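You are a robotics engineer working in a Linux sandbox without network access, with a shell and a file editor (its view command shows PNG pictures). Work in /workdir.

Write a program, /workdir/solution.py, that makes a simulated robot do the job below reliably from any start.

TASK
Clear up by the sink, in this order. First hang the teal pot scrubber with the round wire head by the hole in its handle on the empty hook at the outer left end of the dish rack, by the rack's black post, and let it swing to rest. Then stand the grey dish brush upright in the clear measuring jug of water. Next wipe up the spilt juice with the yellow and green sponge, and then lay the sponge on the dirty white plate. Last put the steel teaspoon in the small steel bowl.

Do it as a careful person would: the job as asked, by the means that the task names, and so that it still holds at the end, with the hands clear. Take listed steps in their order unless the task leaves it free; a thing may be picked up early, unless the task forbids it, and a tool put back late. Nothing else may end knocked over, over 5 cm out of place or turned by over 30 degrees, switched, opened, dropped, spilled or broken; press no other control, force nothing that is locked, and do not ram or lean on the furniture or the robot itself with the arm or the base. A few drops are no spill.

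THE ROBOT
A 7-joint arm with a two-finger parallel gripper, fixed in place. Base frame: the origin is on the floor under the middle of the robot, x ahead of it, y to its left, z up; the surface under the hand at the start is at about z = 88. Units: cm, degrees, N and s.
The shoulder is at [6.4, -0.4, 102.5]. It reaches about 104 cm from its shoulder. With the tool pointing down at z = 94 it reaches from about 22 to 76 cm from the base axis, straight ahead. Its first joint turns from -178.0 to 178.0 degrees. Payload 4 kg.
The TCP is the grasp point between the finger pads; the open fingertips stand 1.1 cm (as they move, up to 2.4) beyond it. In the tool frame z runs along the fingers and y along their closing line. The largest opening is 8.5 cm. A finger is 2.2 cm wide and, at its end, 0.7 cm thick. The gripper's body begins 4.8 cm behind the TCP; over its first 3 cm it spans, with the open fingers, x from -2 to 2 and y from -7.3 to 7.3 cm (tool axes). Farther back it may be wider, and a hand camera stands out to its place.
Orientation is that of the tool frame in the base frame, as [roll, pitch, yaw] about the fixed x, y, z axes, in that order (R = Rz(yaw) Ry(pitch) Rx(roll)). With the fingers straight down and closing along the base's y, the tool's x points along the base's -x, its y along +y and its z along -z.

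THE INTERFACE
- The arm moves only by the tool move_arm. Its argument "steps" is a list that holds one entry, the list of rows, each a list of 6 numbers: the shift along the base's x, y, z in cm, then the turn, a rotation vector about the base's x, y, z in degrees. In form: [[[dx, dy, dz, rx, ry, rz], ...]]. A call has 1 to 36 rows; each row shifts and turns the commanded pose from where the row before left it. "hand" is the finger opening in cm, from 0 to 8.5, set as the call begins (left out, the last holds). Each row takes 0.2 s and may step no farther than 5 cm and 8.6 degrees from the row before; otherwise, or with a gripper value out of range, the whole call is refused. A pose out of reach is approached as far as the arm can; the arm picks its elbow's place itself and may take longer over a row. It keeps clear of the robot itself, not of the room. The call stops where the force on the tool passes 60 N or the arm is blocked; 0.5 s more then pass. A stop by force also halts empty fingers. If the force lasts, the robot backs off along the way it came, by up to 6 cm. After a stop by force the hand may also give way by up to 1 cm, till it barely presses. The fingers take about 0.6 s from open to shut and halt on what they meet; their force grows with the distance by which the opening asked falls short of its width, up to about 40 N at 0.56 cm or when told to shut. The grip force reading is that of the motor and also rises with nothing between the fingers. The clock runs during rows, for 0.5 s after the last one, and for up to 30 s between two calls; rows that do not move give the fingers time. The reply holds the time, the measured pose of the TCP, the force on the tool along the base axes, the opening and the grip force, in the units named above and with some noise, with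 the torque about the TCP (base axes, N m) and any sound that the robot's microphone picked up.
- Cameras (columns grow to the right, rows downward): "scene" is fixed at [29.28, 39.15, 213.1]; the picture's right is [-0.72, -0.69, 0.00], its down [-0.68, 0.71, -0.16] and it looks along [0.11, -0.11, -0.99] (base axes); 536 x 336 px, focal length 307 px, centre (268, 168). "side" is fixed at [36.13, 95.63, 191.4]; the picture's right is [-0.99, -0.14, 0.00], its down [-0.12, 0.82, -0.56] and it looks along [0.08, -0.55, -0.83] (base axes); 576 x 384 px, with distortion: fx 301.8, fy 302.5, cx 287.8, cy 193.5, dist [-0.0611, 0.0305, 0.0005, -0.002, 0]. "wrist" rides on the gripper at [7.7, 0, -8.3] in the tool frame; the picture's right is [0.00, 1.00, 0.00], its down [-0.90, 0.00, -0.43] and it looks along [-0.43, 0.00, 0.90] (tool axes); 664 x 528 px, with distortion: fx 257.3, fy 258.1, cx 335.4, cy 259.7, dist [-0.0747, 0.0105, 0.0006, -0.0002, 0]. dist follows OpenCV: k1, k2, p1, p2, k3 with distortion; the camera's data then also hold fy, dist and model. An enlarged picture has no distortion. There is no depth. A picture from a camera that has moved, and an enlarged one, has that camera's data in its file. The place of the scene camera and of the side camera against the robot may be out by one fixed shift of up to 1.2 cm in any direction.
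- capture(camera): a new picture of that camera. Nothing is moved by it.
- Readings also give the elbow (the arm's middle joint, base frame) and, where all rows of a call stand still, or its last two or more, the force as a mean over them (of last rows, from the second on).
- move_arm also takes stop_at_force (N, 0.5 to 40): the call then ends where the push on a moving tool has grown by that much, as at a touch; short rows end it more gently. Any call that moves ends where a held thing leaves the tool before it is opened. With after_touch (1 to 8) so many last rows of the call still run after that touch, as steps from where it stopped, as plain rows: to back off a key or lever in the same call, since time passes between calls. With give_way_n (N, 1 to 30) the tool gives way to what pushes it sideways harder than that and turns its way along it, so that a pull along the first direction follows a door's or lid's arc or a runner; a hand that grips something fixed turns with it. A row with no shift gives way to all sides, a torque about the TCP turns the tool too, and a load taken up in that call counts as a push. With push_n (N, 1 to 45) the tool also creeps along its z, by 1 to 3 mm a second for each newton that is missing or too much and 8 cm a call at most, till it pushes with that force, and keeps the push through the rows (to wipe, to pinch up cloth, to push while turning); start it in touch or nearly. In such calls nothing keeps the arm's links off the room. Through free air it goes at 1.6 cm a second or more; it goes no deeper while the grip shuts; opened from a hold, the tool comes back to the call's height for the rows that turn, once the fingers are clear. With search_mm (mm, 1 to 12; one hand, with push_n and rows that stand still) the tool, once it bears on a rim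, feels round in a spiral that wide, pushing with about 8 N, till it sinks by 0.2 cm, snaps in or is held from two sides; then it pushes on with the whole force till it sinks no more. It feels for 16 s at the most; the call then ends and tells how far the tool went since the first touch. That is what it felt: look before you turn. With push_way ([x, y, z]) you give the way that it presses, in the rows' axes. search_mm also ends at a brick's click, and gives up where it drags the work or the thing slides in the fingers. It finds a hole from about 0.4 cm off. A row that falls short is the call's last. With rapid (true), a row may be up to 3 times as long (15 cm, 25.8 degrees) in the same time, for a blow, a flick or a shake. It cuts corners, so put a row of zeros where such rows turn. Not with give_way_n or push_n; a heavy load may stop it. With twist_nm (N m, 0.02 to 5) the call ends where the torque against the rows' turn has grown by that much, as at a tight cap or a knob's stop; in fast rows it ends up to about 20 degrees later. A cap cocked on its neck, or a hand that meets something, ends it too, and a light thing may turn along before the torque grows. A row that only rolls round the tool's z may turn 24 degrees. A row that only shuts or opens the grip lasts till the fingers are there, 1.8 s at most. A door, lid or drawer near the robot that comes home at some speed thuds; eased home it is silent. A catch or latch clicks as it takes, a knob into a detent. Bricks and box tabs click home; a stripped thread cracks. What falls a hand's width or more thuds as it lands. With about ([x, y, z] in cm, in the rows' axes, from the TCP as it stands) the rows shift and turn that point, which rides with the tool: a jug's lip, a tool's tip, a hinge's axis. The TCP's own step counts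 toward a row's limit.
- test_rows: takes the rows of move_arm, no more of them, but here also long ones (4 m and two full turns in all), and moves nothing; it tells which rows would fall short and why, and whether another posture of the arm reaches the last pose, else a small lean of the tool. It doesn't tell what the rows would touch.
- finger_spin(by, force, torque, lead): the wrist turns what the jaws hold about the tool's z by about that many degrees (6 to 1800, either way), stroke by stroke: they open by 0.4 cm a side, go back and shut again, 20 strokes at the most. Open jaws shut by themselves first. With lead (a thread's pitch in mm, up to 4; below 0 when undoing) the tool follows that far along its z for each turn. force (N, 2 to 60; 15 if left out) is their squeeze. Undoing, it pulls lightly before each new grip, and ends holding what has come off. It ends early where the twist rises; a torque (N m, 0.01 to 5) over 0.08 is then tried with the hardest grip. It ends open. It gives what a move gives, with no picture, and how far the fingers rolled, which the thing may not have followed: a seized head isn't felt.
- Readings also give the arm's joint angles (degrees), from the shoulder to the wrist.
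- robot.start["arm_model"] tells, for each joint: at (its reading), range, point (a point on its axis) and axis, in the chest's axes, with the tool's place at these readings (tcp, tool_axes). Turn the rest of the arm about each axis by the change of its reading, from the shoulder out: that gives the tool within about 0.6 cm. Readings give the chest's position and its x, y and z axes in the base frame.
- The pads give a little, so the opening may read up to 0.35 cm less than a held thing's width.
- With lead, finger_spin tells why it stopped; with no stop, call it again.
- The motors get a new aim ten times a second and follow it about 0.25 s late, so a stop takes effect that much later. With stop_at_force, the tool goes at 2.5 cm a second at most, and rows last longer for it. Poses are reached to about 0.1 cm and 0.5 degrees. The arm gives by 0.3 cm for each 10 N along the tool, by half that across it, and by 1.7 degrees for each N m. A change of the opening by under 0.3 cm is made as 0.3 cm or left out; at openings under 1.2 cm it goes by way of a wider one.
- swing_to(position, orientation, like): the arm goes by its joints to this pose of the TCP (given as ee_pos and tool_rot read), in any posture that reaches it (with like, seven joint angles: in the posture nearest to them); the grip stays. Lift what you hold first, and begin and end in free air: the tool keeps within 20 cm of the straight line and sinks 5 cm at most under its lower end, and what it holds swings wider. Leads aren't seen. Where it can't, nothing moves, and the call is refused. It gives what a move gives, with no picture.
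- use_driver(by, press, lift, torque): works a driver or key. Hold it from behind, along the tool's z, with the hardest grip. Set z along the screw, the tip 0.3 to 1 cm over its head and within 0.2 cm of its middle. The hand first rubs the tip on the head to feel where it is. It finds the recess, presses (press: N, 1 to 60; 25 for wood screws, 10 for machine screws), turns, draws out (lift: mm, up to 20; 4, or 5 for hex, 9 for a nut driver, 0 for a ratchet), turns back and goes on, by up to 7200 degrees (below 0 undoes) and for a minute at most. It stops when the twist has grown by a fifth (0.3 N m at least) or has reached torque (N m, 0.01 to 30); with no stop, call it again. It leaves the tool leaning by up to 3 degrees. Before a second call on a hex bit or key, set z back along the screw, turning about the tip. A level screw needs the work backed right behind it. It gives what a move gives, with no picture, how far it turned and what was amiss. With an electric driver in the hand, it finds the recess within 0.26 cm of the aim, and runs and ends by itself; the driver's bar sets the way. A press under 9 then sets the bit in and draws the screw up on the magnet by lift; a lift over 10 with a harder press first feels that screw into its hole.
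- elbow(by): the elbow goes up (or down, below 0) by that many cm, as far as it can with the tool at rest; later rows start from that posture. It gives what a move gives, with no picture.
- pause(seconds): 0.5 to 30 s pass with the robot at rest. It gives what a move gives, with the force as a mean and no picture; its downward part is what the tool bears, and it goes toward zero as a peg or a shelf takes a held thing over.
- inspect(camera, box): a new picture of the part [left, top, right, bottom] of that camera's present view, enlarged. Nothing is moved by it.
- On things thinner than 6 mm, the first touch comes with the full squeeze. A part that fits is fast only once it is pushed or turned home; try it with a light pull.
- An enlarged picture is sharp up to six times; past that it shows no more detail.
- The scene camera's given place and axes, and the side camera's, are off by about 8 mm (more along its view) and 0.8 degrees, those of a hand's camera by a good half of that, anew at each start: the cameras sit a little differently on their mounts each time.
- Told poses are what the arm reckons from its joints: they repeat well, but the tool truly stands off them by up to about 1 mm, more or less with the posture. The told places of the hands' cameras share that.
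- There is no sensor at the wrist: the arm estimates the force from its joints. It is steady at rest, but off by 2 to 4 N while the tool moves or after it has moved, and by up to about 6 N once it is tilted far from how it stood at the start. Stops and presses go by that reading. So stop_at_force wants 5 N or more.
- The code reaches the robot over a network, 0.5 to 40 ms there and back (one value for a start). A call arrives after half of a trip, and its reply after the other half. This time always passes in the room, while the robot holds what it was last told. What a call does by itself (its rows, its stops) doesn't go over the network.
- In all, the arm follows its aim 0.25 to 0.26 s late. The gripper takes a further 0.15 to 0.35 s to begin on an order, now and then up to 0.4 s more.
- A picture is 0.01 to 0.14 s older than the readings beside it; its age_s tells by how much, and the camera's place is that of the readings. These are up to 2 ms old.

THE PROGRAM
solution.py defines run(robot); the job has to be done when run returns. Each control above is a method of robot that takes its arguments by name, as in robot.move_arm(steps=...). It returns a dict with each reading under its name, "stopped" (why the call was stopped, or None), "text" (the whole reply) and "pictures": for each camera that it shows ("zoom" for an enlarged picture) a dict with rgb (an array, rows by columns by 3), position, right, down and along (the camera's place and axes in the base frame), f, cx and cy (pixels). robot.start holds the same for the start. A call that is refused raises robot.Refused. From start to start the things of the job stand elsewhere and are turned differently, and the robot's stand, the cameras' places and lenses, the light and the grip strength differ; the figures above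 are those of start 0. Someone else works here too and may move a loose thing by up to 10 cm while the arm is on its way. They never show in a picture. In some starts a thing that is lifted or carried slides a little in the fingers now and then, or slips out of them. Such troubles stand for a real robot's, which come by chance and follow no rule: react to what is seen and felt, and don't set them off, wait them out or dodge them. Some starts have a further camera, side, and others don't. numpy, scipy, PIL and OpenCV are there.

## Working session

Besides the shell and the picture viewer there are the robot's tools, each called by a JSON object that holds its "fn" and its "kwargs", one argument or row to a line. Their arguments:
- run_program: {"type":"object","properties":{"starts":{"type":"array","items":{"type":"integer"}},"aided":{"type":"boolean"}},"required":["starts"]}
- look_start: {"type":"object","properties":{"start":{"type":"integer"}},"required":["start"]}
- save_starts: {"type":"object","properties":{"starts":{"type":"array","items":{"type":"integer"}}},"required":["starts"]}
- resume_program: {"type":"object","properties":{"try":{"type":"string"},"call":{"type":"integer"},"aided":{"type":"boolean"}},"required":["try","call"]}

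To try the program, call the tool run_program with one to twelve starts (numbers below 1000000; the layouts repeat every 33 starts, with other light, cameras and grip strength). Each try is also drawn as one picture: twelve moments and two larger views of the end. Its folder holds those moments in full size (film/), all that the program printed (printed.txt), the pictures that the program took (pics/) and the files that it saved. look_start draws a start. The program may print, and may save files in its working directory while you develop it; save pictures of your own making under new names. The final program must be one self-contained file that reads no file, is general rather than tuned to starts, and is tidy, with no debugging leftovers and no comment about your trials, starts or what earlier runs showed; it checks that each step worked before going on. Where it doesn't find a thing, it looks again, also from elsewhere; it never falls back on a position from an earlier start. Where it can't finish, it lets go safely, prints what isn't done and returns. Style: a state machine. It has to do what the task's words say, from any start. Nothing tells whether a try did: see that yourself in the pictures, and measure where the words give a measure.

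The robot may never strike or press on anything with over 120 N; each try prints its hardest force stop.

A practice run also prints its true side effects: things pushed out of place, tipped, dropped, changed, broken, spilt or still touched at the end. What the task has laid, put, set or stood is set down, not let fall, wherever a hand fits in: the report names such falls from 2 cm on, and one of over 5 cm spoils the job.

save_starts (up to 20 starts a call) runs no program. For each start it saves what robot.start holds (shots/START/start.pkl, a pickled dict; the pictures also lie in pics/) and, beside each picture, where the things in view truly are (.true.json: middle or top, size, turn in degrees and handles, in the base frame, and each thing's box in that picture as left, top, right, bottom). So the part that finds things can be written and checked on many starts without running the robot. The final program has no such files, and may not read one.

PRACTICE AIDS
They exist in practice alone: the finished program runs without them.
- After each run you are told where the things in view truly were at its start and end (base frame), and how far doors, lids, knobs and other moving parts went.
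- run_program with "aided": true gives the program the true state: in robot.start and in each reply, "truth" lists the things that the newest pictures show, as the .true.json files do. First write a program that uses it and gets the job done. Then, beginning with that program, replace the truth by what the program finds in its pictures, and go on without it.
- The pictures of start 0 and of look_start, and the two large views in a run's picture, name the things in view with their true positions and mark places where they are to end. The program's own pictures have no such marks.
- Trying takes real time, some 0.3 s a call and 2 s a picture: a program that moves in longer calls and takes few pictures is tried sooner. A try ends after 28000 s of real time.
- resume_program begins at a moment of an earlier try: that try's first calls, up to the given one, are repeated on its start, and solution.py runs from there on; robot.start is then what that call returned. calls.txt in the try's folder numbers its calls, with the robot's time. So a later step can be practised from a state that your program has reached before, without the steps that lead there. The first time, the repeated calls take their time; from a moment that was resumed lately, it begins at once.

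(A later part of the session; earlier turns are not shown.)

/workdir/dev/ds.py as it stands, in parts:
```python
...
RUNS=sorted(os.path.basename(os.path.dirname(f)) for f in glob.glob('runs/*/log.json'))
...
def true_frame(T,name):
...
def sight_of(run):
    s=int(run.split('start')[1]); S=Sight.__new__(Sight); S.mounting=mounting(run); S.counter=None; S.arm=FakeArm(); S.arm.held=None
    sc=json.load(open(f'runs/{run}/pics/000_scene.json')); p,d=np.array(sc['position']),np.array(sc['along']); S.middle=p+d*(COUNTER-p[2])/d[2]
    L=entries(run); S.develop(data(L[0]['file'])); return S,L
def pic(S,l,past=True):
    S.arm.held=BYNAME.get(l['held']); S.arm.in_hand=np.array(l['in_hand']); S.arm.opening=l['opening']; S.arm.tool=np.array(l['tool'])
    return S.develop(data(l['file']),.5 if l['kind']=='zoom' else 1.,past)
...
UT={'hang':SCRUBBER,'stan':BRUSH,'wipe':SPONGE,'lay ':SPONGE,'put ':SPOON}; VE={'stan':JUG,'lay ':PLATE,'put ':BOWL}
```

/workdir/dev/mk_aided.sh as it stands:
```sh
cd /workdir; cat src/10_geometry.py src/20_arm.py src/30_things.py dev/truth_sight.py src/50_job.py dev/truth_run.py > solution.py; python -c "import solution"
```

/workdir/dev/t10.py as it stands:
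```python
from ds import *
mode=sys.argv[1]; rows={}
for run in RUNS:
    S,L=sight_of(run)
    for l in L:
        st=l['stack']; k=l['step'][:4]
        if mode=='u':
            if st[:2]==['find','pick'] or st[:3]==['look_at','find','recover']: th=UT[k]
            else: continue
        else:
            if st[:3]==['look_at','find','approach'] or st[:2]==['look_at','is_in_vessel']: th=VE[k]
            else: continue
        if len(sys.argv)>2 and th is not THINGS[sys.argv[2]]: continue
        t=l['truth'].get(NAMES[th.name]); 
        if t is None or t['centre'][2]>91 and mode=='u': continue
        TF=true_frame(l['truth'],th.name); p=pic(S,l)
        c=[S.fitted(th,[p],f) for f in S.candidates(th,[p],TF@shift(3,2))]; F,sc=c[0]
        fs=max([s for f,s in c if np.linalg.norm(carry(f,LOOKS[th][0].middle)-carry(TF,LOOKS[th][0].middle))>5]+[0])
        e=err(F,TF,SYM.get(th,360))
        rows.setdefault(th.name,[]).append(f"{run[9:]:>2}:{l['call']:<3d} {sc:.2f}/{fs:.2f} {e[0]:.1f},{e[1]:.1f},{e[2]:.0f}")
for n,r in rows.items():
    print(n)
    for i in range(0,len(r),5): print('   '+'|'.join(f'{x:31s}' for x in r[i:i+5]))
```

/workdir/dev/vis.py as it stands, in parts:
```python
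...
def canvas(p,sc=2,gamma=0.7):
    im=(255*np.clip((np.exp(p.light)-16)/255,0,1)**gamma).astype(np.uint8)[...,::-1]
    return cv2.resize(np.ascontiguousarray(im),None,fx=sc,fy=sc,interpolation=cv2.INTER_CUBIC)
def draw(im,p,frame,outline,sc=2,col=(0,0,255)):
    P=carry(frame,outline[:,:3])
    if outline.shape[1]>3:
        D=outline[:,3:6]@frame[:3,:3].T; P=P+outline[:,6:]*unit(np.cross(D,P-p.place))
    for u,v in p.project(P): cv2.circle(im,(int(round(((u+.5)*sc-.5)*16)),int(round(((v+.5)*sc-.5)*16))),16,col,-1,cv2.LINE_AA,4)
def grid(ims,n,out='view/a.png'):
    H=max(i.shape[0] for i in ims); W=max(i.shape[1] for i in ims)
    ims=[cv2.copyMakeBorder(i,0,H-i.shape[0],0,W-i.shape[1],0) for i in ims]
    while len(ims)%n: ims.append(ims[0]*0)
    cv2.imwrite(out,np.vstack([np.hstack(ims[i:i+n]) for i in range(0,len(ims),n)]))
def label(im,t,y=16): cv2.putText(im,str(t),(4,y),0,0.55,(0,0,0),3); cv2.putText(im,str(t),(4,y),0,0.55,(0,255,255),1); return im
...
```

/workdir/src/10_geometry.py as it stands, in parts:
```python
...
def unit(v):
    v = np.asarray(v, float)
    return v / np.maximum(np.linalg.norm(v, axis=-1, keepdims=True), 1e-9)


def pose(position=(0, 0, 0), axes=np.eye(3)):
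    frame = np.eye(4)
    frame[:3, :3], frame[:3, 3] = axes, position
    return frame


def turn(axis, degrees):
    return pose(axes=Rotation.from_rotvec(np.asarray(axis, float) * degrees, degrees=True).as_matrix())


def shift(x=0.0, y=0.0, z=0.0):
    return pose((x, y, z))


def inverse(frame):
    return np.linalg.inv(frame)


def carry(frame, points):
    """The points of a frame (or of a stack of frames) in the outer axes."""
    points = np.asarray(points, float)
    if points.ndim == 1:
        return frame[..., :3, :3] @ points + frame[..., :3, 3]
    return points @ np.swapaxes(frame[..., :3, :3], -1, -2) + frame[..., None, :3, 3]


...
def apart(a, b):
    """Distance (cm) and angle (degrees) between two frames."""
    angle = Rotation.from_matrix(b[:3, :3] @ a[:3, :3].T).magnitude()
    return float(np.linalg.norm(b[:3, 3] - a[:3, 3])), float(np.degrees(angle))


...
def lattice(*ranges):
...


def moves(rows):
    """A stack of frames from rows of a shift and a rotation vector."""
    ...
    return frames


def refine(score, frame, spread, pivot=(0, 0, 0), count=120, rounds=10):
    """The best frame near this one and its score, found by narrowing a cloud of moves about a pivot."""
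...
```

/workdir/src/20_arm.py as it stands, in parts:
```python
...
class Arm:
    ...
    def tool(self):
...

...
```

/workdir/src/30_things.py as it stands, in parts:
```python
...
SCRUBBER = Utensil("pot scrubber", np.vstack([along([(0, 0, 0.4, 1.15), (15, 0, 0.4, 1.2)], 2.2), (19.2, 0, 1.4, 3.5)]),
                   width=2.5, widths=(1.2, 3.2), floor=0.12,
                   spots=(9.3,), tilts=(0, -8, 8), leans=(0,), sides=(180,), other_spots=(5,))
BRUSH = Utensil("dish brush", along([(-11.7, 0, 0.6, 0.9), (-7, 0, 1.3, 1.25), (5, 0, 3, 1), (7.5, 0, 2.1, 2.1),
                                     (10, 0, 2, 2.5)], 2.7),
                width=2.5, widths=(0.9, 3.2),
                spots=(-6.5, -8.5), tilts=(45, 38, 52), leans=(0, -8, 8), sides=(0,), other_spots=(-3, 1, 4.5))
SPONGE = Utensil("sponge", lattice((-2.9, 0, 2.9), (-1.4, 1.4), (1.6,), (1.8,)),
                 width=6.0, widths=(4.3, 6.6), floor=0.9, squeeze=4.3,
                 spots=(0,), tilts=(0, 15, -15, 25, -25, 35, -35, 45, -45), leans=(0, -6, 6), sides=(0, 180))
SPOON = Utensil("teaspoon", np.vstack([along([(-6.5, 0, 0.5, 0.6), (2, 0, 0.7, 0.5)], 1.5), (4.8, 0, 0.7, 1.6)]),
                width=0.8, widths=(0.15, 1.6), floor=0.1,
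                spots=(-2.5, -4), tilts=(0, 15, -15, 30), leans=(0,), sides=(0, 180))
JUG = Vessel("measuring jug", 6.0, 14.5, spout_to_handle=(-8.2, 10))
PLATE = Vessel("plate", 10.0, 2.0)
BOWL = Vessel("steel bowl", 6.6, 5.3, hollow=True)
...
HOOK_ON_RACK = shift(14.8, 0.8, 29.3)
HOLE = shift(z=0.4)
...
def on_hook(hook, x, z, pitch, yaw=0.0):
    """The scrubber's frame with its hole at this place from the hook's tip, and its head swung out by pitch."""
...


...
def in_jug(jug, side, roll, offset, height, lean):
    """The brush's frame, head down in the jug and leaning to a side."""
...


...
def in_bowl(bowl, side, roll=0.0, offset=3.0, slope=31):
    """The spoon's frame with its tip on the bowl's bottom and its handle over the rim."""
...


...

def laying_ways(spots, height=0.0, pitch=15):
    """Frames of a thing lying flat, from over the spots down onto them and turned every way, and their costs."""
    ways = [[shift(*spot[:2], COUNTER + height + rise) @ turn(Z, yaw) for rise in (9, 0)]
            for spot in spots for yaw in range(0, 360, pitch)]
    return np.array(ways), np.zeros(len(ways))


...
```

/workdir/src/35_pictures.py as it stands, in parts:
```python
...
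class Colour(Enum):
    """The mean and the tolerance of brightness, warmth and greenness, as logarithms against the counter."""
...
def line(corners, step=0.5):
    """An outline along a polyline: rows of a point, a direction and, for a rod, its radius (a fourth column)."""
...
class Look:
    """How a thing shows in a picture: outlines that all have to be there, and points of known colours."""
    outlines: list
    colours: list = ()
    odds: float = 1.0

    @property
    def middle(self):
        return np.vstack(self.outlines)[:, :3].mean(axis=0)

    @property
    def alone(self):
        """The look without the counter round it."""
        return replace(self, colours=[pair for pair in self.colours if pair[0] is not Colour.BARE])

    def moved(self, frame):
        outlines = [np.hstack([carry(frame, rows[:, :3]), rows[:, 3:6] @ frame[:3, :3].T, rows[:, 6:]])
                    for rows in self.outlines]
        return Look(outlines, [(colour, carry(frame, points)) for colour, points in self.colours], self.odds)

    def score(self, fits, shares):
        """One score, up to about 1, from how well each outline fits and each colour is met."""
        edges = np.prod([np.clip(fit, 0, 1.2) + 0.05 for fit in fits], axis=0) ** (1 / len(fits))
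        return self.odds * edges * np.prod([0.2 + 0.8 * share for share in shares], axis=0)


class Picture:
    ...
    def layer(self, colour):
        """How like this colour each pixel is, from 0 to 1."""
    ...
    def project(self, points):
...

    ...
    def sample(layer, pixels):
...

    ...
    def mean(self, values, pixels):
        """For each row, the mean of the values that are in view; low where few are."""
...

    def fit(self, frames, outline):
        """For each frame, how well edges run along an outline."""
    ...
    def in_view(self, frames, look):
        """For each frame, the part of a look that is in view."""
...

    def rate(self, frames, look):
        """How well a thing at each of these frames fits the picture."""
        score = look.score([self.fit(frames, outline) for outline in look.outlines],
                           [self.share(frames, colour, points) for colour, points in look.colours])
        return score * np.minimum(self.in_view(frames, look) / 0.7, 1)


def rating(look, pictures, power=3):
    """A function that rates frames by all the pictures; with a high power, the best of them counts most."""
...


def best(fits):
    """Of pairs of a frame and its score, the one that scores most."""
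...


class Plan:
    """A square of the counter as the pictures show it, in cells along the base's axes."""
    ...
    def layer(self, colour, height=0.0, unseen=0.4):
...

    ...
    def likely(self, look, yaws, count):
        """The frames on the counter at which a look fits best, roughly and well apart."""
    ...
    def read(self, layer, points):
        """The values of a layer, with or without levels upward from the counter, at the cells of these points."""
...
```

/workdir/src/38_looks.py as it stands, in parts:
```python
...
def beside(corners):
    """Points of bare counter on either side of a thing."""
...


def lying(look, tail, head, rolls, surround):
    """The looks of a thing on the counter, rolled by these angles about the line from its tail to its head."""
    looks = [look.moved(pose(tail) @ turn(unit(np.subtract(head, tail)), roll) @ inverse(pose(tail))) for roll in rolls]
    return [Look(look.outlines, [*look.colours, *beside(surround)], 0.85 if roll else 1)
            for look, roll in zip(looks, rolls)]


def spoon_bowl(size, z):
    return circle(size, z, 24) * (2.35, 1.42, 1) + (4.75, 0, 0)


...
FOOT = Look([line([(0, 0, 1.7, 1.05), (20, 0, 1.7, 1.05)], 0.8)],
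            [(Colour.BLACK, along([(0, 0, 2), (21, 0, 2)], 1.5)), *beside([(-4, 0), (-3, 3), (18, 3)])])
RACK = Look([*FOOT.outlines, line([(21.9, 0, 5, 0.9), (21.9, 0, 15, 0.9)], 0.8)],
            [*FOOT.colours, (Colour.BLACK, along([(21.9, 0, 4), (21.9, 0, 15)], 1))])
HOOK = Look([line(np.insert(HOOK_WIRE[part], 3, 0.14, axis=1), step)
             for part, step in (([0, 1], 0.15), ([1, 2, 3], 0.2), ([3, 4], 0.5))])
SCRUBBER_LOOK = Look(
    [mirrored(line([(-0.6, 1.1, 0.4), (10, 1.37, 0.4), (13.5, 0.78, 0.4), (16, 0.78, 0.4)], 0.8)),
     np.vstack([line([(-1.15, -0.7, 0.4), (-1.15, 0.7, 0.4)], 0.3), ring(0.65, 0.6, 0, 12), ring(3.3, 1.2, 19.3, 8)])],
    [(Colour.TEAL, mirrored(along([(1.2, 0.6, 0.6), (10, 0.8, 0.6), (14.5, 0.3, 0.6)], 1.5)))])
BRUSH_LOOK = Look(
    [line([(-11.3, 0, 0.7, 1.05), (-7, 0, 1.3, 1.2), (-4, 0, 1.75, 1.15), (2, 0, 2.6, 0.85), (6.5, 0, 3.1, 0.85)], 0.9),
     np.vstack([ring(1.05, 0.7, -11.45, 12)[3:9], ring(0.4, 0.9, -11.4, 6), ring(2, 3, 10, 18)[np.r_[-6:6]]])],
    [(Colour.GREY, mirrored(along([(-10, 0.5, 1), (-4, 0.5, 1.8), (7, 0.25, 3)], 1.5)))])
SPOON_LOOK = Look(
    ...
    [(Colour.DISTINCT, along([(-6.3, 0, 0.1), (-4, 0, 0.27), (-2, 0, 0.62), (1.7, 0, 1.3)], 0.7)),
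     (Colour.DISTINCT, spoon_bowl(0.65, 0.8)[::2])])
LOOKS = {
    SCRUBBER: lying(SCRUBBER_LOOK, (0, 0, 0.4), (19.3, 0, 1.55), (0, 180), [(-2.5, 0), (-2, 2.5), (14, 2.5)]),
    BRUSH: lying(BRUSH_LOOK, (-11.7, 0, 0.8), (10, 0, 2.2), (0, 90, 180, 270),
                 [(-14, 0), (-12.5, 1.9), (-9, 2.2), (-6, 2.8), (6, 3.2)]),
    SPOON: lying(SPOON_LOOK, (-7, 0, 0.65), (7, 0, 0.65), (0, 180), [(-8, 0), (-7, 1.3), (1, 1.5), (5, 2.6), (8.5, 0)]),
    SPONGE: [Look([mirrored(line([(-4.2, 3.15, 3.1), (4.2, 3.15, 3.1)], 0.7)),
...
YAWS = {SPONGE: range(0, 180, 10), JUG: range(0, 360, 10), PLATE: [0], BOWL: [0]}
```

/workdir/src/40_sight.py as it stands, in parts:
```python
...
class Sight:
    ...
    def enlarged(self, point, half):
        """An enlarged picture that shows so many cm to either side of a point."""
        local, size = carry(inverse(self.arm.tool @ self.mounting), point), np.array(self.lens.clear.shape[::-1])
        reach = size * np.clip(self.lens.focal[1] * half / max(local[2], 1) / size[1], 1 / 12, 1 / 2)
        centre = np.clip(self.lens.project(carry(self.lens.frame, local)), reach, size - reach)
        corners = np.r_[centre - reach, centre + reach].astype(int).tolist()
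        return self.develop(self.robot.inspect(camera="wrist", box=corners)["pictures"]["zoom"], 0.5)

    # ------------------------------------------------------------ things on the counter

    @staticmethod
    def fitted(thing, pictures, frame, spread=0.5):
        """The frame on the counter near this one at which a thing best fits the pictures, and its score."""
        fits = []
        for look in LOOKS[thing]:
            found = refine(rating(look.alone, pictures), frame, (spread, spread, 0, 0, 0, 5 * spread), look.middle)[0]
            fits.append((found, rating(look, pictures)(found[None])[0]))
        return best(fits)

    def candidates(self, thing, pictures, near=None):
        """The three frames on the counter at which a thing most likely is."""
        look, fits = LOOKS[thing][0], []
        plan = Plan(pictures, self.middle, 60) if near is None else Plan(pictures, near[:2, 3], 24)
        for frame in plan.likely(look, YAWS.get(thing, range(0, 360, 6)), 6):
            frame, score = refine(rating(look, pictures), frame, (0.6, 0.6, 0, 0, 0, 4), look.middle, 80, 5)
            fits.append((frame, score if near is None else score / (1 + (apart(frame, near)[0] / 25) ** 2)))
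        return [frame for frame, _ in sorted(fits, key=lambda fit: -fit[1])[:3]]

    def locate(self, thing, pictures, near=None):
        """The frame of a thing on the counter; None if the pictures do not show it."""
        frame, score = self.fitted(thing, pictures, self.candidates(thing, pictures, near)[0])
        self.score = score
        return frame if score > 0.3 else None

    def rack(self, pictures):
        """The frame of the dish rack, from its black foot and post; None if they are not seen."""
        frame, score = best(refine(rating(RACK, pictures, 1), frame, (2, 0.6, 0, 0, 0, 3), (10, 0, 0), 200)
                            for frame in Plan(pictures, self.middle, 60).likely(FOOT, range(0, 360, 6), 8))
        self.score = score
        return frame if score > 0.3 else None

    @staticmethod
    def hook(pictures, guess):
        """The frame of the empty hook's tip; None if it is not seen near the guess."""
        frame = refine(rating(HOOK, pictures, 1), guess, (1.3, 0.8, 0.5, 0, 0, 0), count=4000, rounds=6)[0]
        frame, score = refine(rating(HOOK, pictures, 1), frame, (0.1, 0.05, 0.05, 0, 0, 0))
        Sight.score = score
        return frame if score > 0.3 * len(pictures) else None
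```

View /workdir/view/a.png

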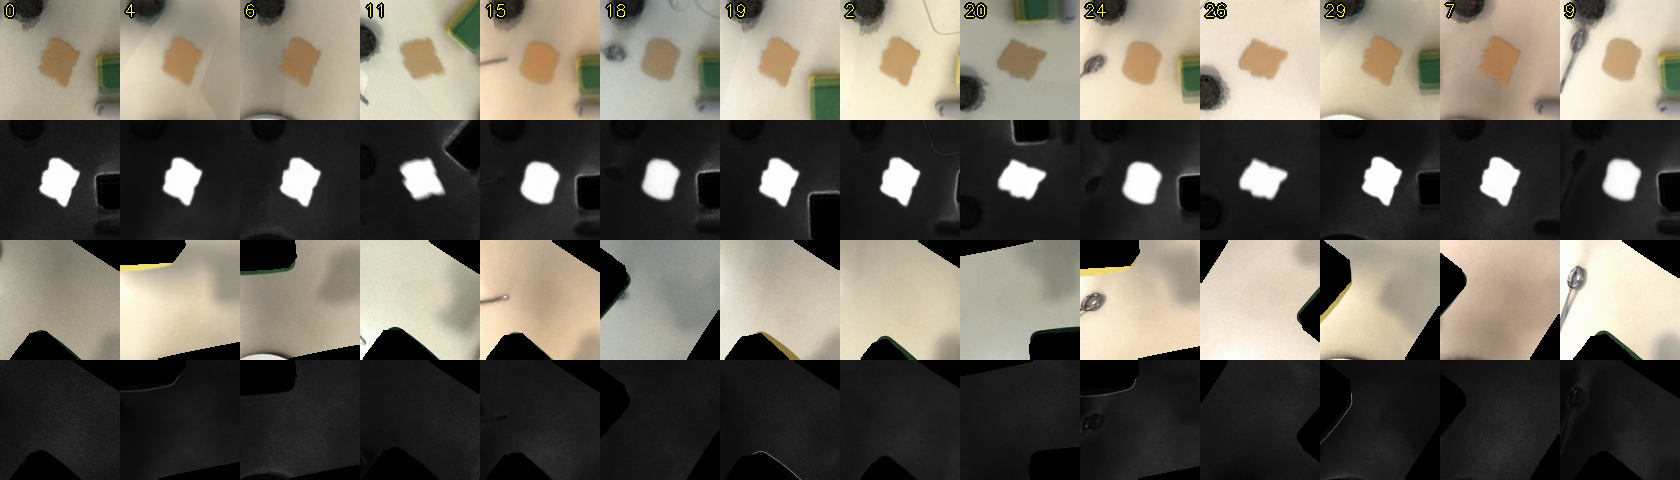

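```bash
cd /workdir; python - <<'EOF'
import re
p='src/40_sight.py'; s=open(p).read()
i=s.index('    # ------------------------------------------------------------ things on the counter')
s=s[:i]+'''    # ------------------------------------------------------------ things on the counter

    @staticmethod
    def fitted(thing, pictures, frame, spread=0.5):
        """The frame on the counter near this one at which a thing best fits the pictures, and its score."""
        fits = []
        for look in LOOKS[thing]:
            found = refine(rating(look.alone, pictures), frame, (spread, spread, 0, 0, 0, 5 * spread), look.middle)[0]
            fits.append((found, rating(look, pictures)(found[None])[0]))
        return best(fits)

    def candidates(self, thing, pictures, near=None):
        """The three frames on the counter at which a thing most likely is, with their scores."""
        look = LOOKS[thing][0]
        plan = Plan(pictures, self.middle, 60) if near is None else Plan(pictures, near[:2, 3], 24)

        def merit(fit):
            return fit[1] if near is None else fit[1] / (1 + (apart(fit[0], near)[0] / 25) ** 2)

        rough = [refine(rating(look, pictures), frame, (0.6, 0.6, 0, 0, 0, 4), look.middle, 80, 5)
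                 for frame in plan.likely(look, YAWS.get(thing, range(0, 360, 6)), 6)]
        fits = [self.fitted(thing, pictures, frame) for frame, _ in sorted(rough, key=merit)[-3:]]
        return sorted(fits, key=merit, reverse=True)

    def locate(self, thing, pictures):
        """The frame of a thing that may be anywhere on the counter; None unless the pictures show it plainly."""
        frame, score = self.candidates(thing, pictures)[0]
        return frame if score > PLAIN[thing] else None

    def search(self, thing, near=None):
        """The frame of a thing as it is seen from here, with a closer look at doubtful places; None if it is not."""
        fits, look = self.candidates(thing, [self.picture()], near), LOOKS[thing][0]
        enough = ENOUGH[thing] if near is not None else (ENOUGH[thing] + PLAIN[thing]) / 2
        for frame, score in fits:
            if enough / 3 < score < PLAIN[thing]:
                closer = self.enlarged(carry(frame, look.middle), look.reach + 3)
                frame, score = best([(frame, score), self.fitted(thing, [closer], frame)])
            if score > enough:
                flipped = thing is SPONGE and near is not None and frame[:3, 0] @ near[:3, 0] < 0
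                return frame @ turn(Z, 180) if flipped else frame
        return None

    def gone(self, thing, frame):
        """Whether a new picture shows that a thing is not at this frame."""
        picture, looks = self.picture(), [look.alone for look in LOOKS[thing]]
        found, score = best(refine(rating(look, [picture]), frame, (0.4, 0.4, 0, 0, 0, 2), look.middle) for look in looks)
        seen = picture.in_view(frame[None], looks[0])[0]
        REPORT.append((thing.name, seen, score, apart(found, frame)))
        return seen > 0.3 and (score < 0.6 * ENOUGH[thing] * min(seen / 0.7, 1) or apart(found, frame)[0] > 1.5)

    def rack(self, pictures):
        """The frame of the dish rack, from its black foot and post; None if they are not seen."""
        frame, score = best(refine(rating(RACK, pictures, 1), frame, (2, 0.6, 0, 0, 0, 3), (10, 0, 0), 200)
                            for frame in Plan(pictures, self.middle, 60).likely(FOOT, range(0, 360, 6), 8))
        return frame if score > 0.3 else None

    @staticmethod
    def stains(plan):
        """The masks of the patches in a plan that have the juice's colour."""
        labels, count = ndimage.label(ndimage.binary_opening(plan.layer(Colour.JUICE, unseen=0) > 0.35))
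        return [labels == label + 1 for label in range(count)]

    def spill(self, pictures):
        """The points of the largest patch of juice with bare counter all round it; None if there is none."""
        plan = Plan(pictures, self.middle, 60)
        bare, patches = plan.layer(Colour.BARE), []
        for stain in self.stains(plan):
            border = ndimage.binary_dilation(stain, iterations=5) & ~ndimage.binary_dilation(stain, iterations=2)
            if 8 < stain.sum() * plan.cell ** 2 < 200 and np.median(bare[border]) > 0.5:
                patches.append(plan.points[stain])
        return max(patches, key=len, default=None)

    def traces(self, picture, spill):
        """The points of a spill and its surroundings that the picture does not show clean; None if there are none."""
        plan = Plan([picture], spill.mean(axis=0), 11, 0.25)
        hidden = spill[picture.sample(picture.clear, picture.project(spill[None]))[0] < 0.5]
        patches = [plan.points[stain] for stain in self.stains(plan) if stain.sum() * plan.cell ** 2 > 0.7]
        return np.vstack([*patches, hidden]) if patches or len(hidden) > len(spill) / 5 else None

    # ------------------------------------------------------------ things off the counter

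    @staticmethod
    def hook(pictures, guess):
        """The frame of the empty hook's tip; None if it is not seen near the guess."""
        frame = refine(rating(HOOK, pictures, 1), guess, (1.3, 0.8, 0.5, 0, 0, 0), count=4000, rounds=6)[0]
        frame, score = refine(rating(HOOK, pictures, 1), frame, (0.1, 0.05, 0.05, 0, 0, 0))
        return frame if score > 0.48 * len(pictures) else None

    def hold(self, utensil, in_hand):
        """A held thing's frame on the tool, as it has slid and turned between the pads."""
        if utensil not in PLAY:
            return in_hand
        picture = self.picture(past_load=False)
        frame, score = best(refine(rating(look.alone, [picture]), picture.tool @ in_hand, PLAY[utensil],
                                   inverse(in_hand)[:3, 3], 500, 14) for look in LOOKS[utensil])
        REPORT.append((utensil.name, score))
        return inverse(picture.tool) @ frame if score > ENOUGH[utensil] else in_hand

    def hanging(self, hook):
        """The frame of the scrubber on the hook; None if it is not seen there."""
        frame, score = refine(rating(SCRUBBER_LOOK, [self.picture()]), on_hook(hook, 1.3, -1.25, 0),
                              (0.2, 0.2, 0.3, 15, 6, 6), HOLE[:3, 3], 400)
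        REPORT.append(('hanging', score))
        return frame if score > ENOUGH[SCRUBBER] else None

    def resting(self, utensil, place, picture):
        """The frame of a thing in or on the vessel at this place; None if it is not seen there."""
        look, frames = LOOKS[utensil][0].alone, resting_frames(utensil, place)
        score = rating(look, [picture])
        frame, score = best(refine(score, frames[index], (0.4, 0.4, 0.3, 10, 3, 3), look.middle)
                            for index in np.argsort(-score(frames))[:5])
        REPORT.append(('resting', score))
        return frame if score > ENOUGH[utensil] else None
REPORT = []
'''
open(p,'w').write(s)

p='src/38_looks.py'; s=open(p).read()
s+='''ENOUGH = {SCRUBBER: 0.25, BRUSH: 0.25, SPONGE: 0.4, SPOON: 0.18, JUG: 0.3, PLATE: 0.35, BOWL: 0.35}
PLAIN = {SCRUBBER: 0.3, BRUSH: 0.34, SPONGE: 0.45, SPOON: 0.3, JUG: 0.55, PLATE: 0.42, BOWL: 0.52}
PLAY = {SCRUBBER: (0.5, 0.08, 0.2, 1, 4, 1), BRUSH: (0.7, 0.1, 0.3, 5, 20, 2)}
'''
open(p,'w').write(s)

p='src/35_pictures.py'; s=open(p).read()
s=s.replace('''    @property
    def alone(self):''','''    @property
    def reach(self):
        return np.linalg.norm(np.vstack(self.outlines)[:, :3] - self.middle, axis=1).max()

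    @property
    def alone(self):''')
open(p,'w').write(s)

p='src/30_things.py'; s=open(p).read()
s=s.replace('''def laying_ways(''','''def resting_frames(utensil, vessel):
    """The frames in which a thing may come to rest in or on its vessel."""
    if utensil is BRUSH:
        choices = lattice(range(0, 360, 10), range(0, 360, 90), (-1, -2.5), (2.8,), (22, 27, 32, 37))
        return np.array([in_jug(vessel, *choice) for choice in choices])
    if utensil is SPOON:
        choices = lattice(range(0, 360, 5), (0, 180), (1.5, 3, 4), (24, 30, 36))
        return np.array([in_bowl(vessel, *choice) for choice in choices])
    return vessel @ moves(lattice(range(-4, 5), range(-4, 5), (0.6,), (0,), (0,), range(0, 180, 10)))


def laying_ways(''')
open(p,'w').write(s)
EOF
cd dev; cat > t18.py <<'EOF'
# resting / hanging / hold / gone on the recorded pictures
from ds import *
mode=sys.argv[1]; ims=[]; out=[]
def show(p,F,k,txt):
    px=p.project(carry(F,np.vstack(k.outlines)[:,:3])); px=np.clip(px,0,p.clear.shape[::-1]); m=(px.max(0)+px.min(0))/2; R=130; z=min(3,2*R/max(np.ptp(px,axis=0).max(),1)/1.15); im=canvas(p,z,.8)
    for o in k.outlines: draw(im,p,F,o,z)
    u,v=(m*z).astype(int); im=cv2.copyMakeBorder(im,R,R,R,R,0)[max(v,0):v+2*R,max(u,0):u+2*R].copy(); ims.append(label(im,txt))
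for run in RUNS:
    S,L=sight_of(run)
    for l in L:
        st=l['stack']; k=l['step'][:4]; tag=f"{run[9:]}:{l['call']}"
        if mode in('stan','put ','lay ') and st[:2]==['look_at','is_in_vessel'] and k==mode:
            p=pic(S,l); V=true_frame(l['known'],VE[k].name); u=UT[k]; ENOUGH[u]=0
            F=S.resting(u,V,p); show(p,F,LOOKS[u][0],f'{tag} {REPORT[-1][1]:.2f}')
        if mode=='empty' and st[:3]==['look_at','find','approach']:
            p=pic(S,l); V=true_frame(l['known'],VE[k].name); u=UT[k]; ENOUGH[u]=0; S.resting(u,V,p); out.append(f'{k}{REPORT[-1][1]:.2f}')
        if mode=='hanging' and st[0]=='hanging' and not (ims and last==(run,l['call']-2)):
            p=pic(S,l); S.picture=lambda:p; ENOUGH[SCRUBBER]=0; F=S.hanging(true_frame(l['known'],'rack')@HOOK_ON_RACK); show(p,F,SCRUBBER_LOOK,f'{tag} {REPORT[-1][1]:.2f}')
        if st[0]=='hanging': last=(run,l['call'])
        if mode in('hang','hstan') and st[0]=='hold' and l['kind']=='wrist' and k==mode[-4:] and st[1]!='approach':
            p=pic(S,l,False); S.picture=lambda past_load:p; u=UT[k]; ENOUGH[u]=0; H=np.array(l['in_hand']); G=S.hold(u,H); d=inverse(H)@G; pv=inverse(H)[:3,3]
            show(p,p.tool@G,LOOKS[u][0],f'{tag} {REPORT[-1][1]:.2f}'); label(ims[-1],str((carry(d,pv)-pv).round(1))+str(Rotation.from_matrix(d[:3,:3]).as_rotvec(degrees=True).round().astype(int)),36)
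if ims: grid(ims,7)
print(' '.join(sorted(out)))
EOF
python t18.py stan; cp ../view/a.png ../view/b.png; python t18.py 'put '; python t18.py empty
```

```text
lay 0.08 lay 0.08 lay 0.08 lay 0.09 lay 0.09 lay 0.09 lay 0.10 lay 0.10 lay 0.11 lay 0.11 lay 0.12 put 0.09 put 0.16 put 0.22 put 0.26 put 0.30 put 0.31 put 0.32 put 0.35 put 0.36 put 0.36 put 0.41 stan0.09 stan0.10 stan0.10 stan0.11 stan0.11 stan0.12 stan0.13 stan0.14 stan0.14 stan0.18 stan0.20 stan0.21
```

View /workdir/view/b.png

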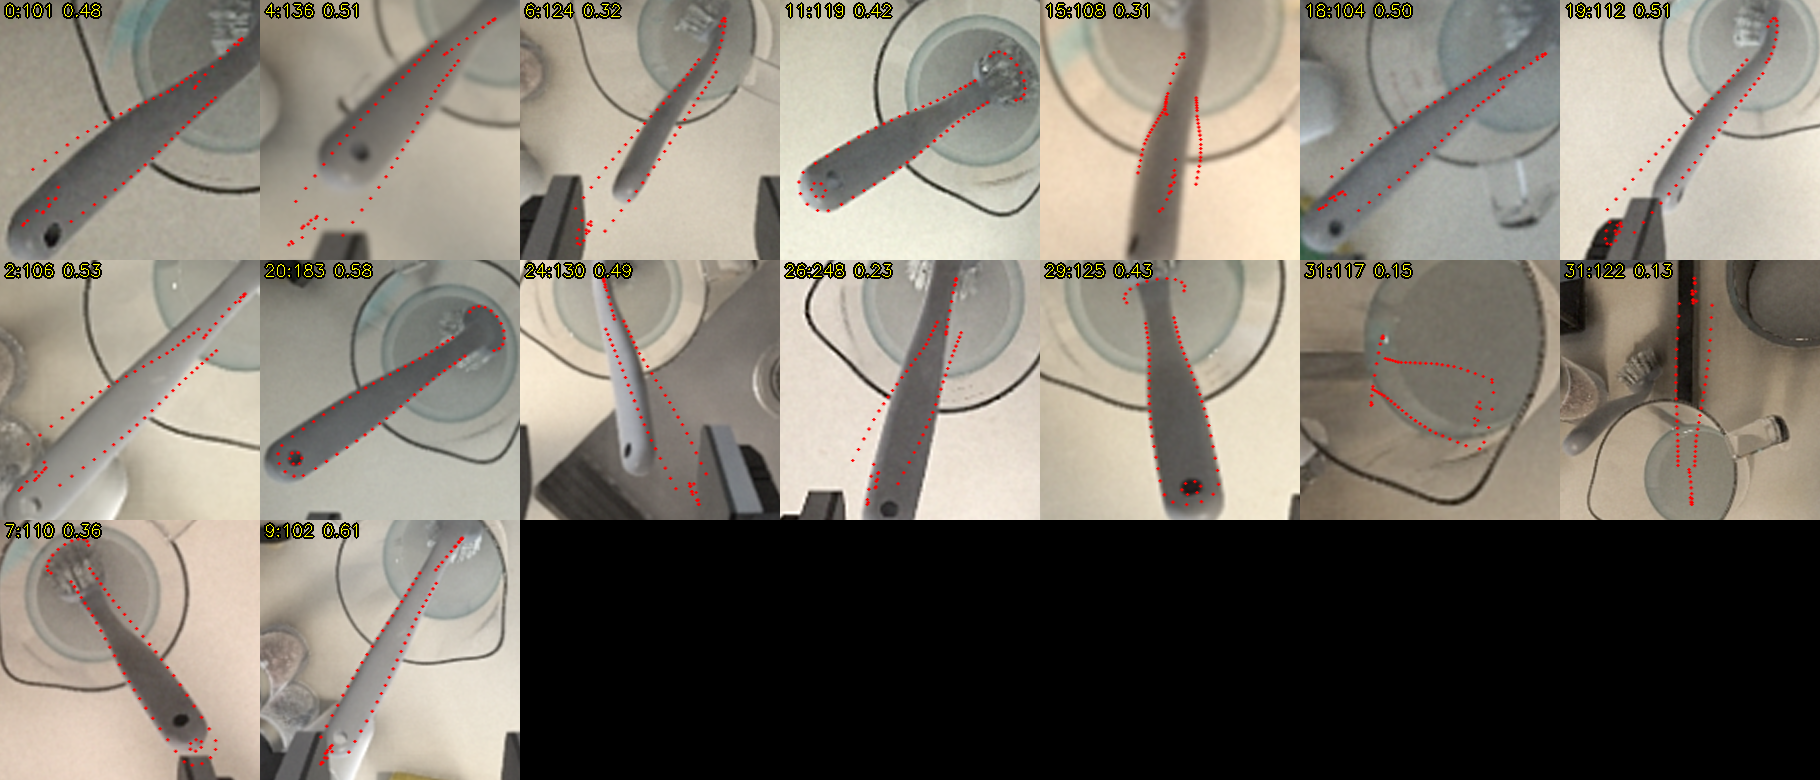

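View /workdir/view/a.png

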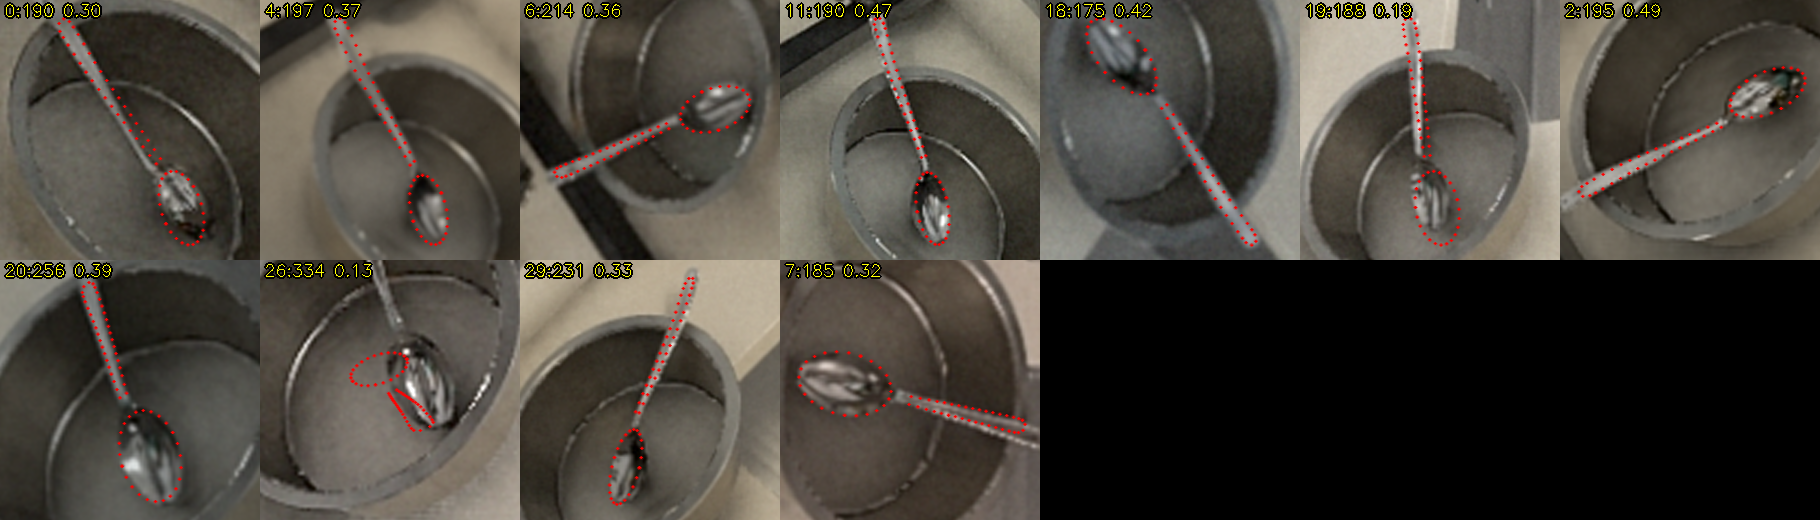

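```bash
cd /workdir; python - <<'EOF'
p='src/30_things.py'; s=open(p).read()
i=s.index('def resting_frames'); j=s.index('def laying_ways(')
s=s[:i]+'''def leaning(head, level, play, rim, rolls):
    """Frames with a thing's head at a level within some play of the origin, and its handle on a rim (radius, z)."""
    x, y, side, roll = lattice(*[np.linspace(-play, play, 9)] * 2, range(0, 360, 6), rolls).T
    ahead = x * np.cos(np.radians(side)) + y * np.sin(np.radians(side))
    slope = np.degrees(np.arctan2(rim[1] - level, ahead + np.sqrt(np.abs(rim[0] ** 2 - x * x - y * y + ahead ** 2))))
    turns = Rotation.from_euler("ZYX", np.column_stack([side, slope, roll]), degrees=True).as_rotvec(degrees=True)
    return moves(np.column_stack([x, y, np.full_like(x, level), turns])[np.hypot(x, y) <= play]) @ inverse(pose(head))


def resting_frames(utensil):
    """The frames, in that of its vessel, in which a thing may come to rest there."""
    if utensil is BRUSH:
        return leaning((10, 0, 2), 2.8, 3.0, (4.9, JUG.height), range(0, 360, 90))
    if utensil is SPOON:
        return leaning((6.3, 0, 0.6), 0.9, 5.2, (6.7, BOWL.height + 0.3), (0, 180))
    return moves(lattice(range(-4, 5), range(-4, 5), (0.6,), (0,), (0,), range(0, 180, 10)))


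'''+s[j:]
open(p,'w').write(s)
p='src/40_sight.py'; s=open(p).read()
s=s.replace("resting_frames(utensil, place)","place @ resting_frames(utensil)")
open(p,'w').write(s)
p='dev/t18.py'; s=open(p).read()
s=s.replace("S.resting(u,V,p); out.append(f'{k}{REPORT[-1][1]:.2f}')","F=S.resting(u,V,p); out.append(f'{k}{REPORT[-1][1]:.2f}'); REPORT[-1][1]>.19 and show(p,F,LOOKS[u][0],f'{tag} {REPORT[-1][1]:.2f}')")
s=s.replace("if ims: grid(ims,7)","if ims: grid(ims,7,'view/%s.png'%mode.strip())")
open(p,'w').write(s)
EOF
cd dev; (python t18.py stan; python t18.py 'put ') & time python t18.py empty; wait; cd ../view; python -c "
import cv2,numpy as np
cv2.imwrite('a.png',cv2.resize(np.vstack([cv2.imread(f+'.png') for f in ('stan','put','empty')]),None,fx=.8,fy=.8,interpolation=cv2.INTER_AREA))"
```

```text
lay 0.08 lay 0.08 lay 0.08 lay 0.09 lay 0.09 lay 0.09 lay 0.10 lay 0.10 lay 0.11 lay 0.11 lay 0.12 put 0.29 put 0.35 put 0.36 put 0.36 put 0.37 put 0.38 put 0.39 put 0.41 put 0.42 put 0.42 put 0.45 stan0.14 stan0.15 stan0.17 stan0.17 stan0.17 stan0.18 stan0.18 stan0.18 stan0.20 stan0.20 stan0.22 stan0.27

real	0m12.565s
user	0m11.901s
sys	0m0.419s
```

View /workdir/view/a.png

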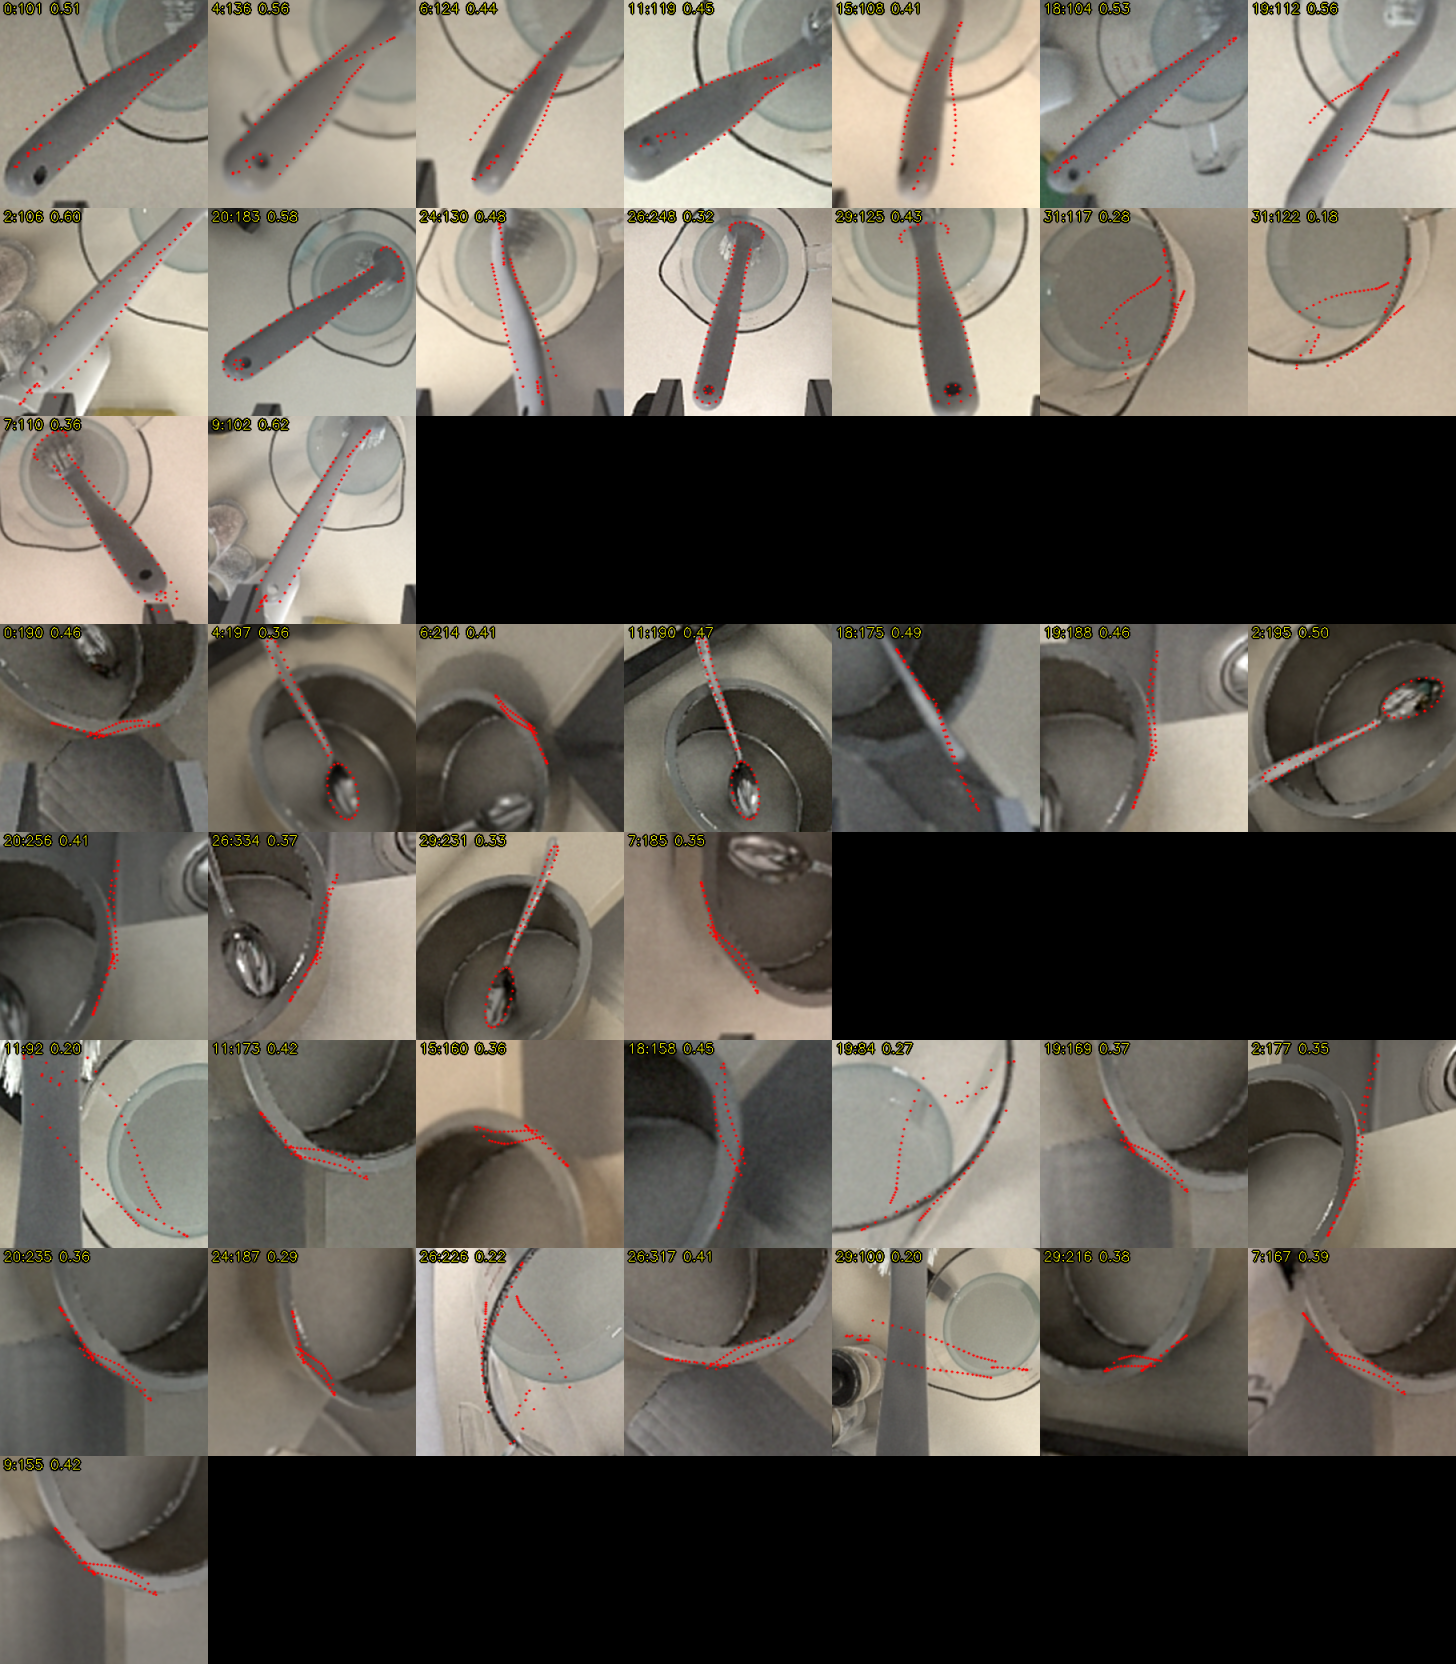

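```bash
cd /workdir; python - <<'EOF'
p='src/35_pictures.py'; s=open(p).read()
s=s.replace('''    odds: float = 1.0

''','''    flat: bool = False      # its outlines tell little when they are seen edge-on
    odds: float = 1.0

''')
s=s.replace("return Look(outlines, [(colour, carry(frame, points)) for colour, points in self.colours], self.odds)",
"return replace(self, outlines=outlines, colours=[(colour, carry(frame, at)) for colour, at in self.colours])")
s=s.replace('''        return score * np.minimum(self.in_view(frames, look) / 0.7, 1)
''','''        if look.flat:
            facing = np.sum(frames[:, :3, 2] * unit(carry(frames, look.middle) - self.place), axis=1)
            score = score * np.minimum(facing ** 2 / 0.3, 1)
        return score * np.minimum(self.in_view(frames, look) / 0.7, 1)
''')
open(p,'w').write(s)
p='src/38_looks.py'; s=open(p).read()
i=s.index('def lying'); j=s.index('def spoon_bowl')
s=s[:i]+'''def lying(look, tail, head, surround):
    """The looks of a thing on the counter: as it should lie, and rolled over about the line from tail to head."""
    over = look.moved(pose(tail) @ turn(unit(np.subtract(head, tail)), 180) @ inverse(pose(tail)))
    return [replace(side, colours=[*side.colours, *beside(surround)], odds=odds)
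            for side, odds in ((look, 1), (over, 0.85))]


'''+s[j:]
s=s.replace("(14.5, 0.3, 0.6)], 1.5)))])","(14.5, 0.3, 0.6)], 1.5)))], flat=True)")
s=s.replace("(7, 0.25, 3)], 1.5)))])","(7, 0.25, 3)], 1.5)))], flat=True)")
s=s.replace("spoon_bowl(0.65, 0.8)[::2])])","spoon_bowl(0.65, 0.8)[::2])], flat=True)")
s=s.replace(", (0, 180), ",", ").replace(" (0, 90, 180, 270),","")
s=s.replace("""    [line([(-11.3, 0, 0.7, 1.05), (-7, 0, 1.3, 1.2), (-4, 0, 1.75, 1.15), (2, 0, 2.6, 0.85), (6.5, 0, 3.1, 0.85)], 0.9),
""","""    [*np.split(line([(-11.3, 0, 0.7, 1.05), (-7, 0, 1.3, 1.2), (-4, 0, 1.75, 1.15), (2, 0, 2.6, 0.85),
                     (6.5, 0, 3.1, 0.85)], 0.9), 2),
""")
open(p,'w').write(s)
p='dev/t10.py'; s=open(p).read()
s=s.replace("c=[S.fitted(th,[p],f) for f in S.candidates(th,[p],TF@shift(3,2))]","c=S.candidates(th,[p],TF@shift(3,2))")
open(p,'w').write(s)
p='dev/t18.py'; s=open(p).read()
s=s.replace("REPORT[-1][1]>.19","REPORT[-1][1]>.21")
open(p,'w').write(s)
EOF
cd dev; (python t18.py stan; python t18.py 'put ';python t18.py empty) &  python t10.py u brush; wait; cd ../view; python -c "
import cv2,numpy as np
cv2.imwrite('a.png',cv2.resize(np.vstack([cv2.imread(f+'.png') for f in ('stan','put')]),None,fx=.7,fy=.7,interpolation=cv2.INTER_AREA))"
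```

```text
dish brush
    0:71  0.34/0.23 -0.0,0.0,-0   | 4:75  0.45/0.00 -0.1,-0.6,1   | 4:93  0.38/0.00 -0.1,-0.3,-0  | 4:106 0.45/0.00 0.5,-0.5,1    | 6:70  0.41/0.00 -0.1,-0.0,1   
    6:95  0.49/0.27 -0.2,-0.0,-1  |11:80  0.34/0.25 0.6,-0.2,-1   |15:73  0.34/0.25 -0.1,0.0,-0   |18:75  0.30/0.20 -0.2,-0.1,-0  |19:71  0.48/0.00 -0.2,-0.0,1   
    2:73  0.36/0.24 0.6,-0.1,-1   |20:153 0.35/0.28 0.7,-0.2,-1   |24:90  0.43/0.27 0.7,-0.4,1    |26:191 0.39/0.00 -0.6,-0.4,-2  |26:208 0.26/0.00 -0.4,-0.7,-5  
   26:216 0.36/0.00 -3.7,0.3,177  |29:86  0.41/0.00 0.6,-0.5,1    |31:72  0.38/0.22 -0.2,0.1,0    |31:81  0.42/0.00 -0.3,0.2,1    |31:85  0.35/0.00 0.2,-0.3,2    
    7:77  0.51/0.00 -0.2,-0.1,-0  | 9:72  0.32/0.25 -0.1,-0.1,-0  

lay 0.08 lay 0.08 lay 0.08 lay 0.09 lay 0.09 lay 0.09 lay 0.10 lay 0.10 lay 0.11 lay 0.11 lay 0.12 put 0.11 put 0.12 put 0.13 put 0.15 put 0.18 put 0.19 put 0.19 put 0.20 put 0.20 put 0.20 put 0.22 stan0.08 stan0.10 stan0.10 stan0.10 stan0.10 stan0.11 stan0.11 stan0.11 stan0.12 stan0.12 stan0.13 stan0.16
```

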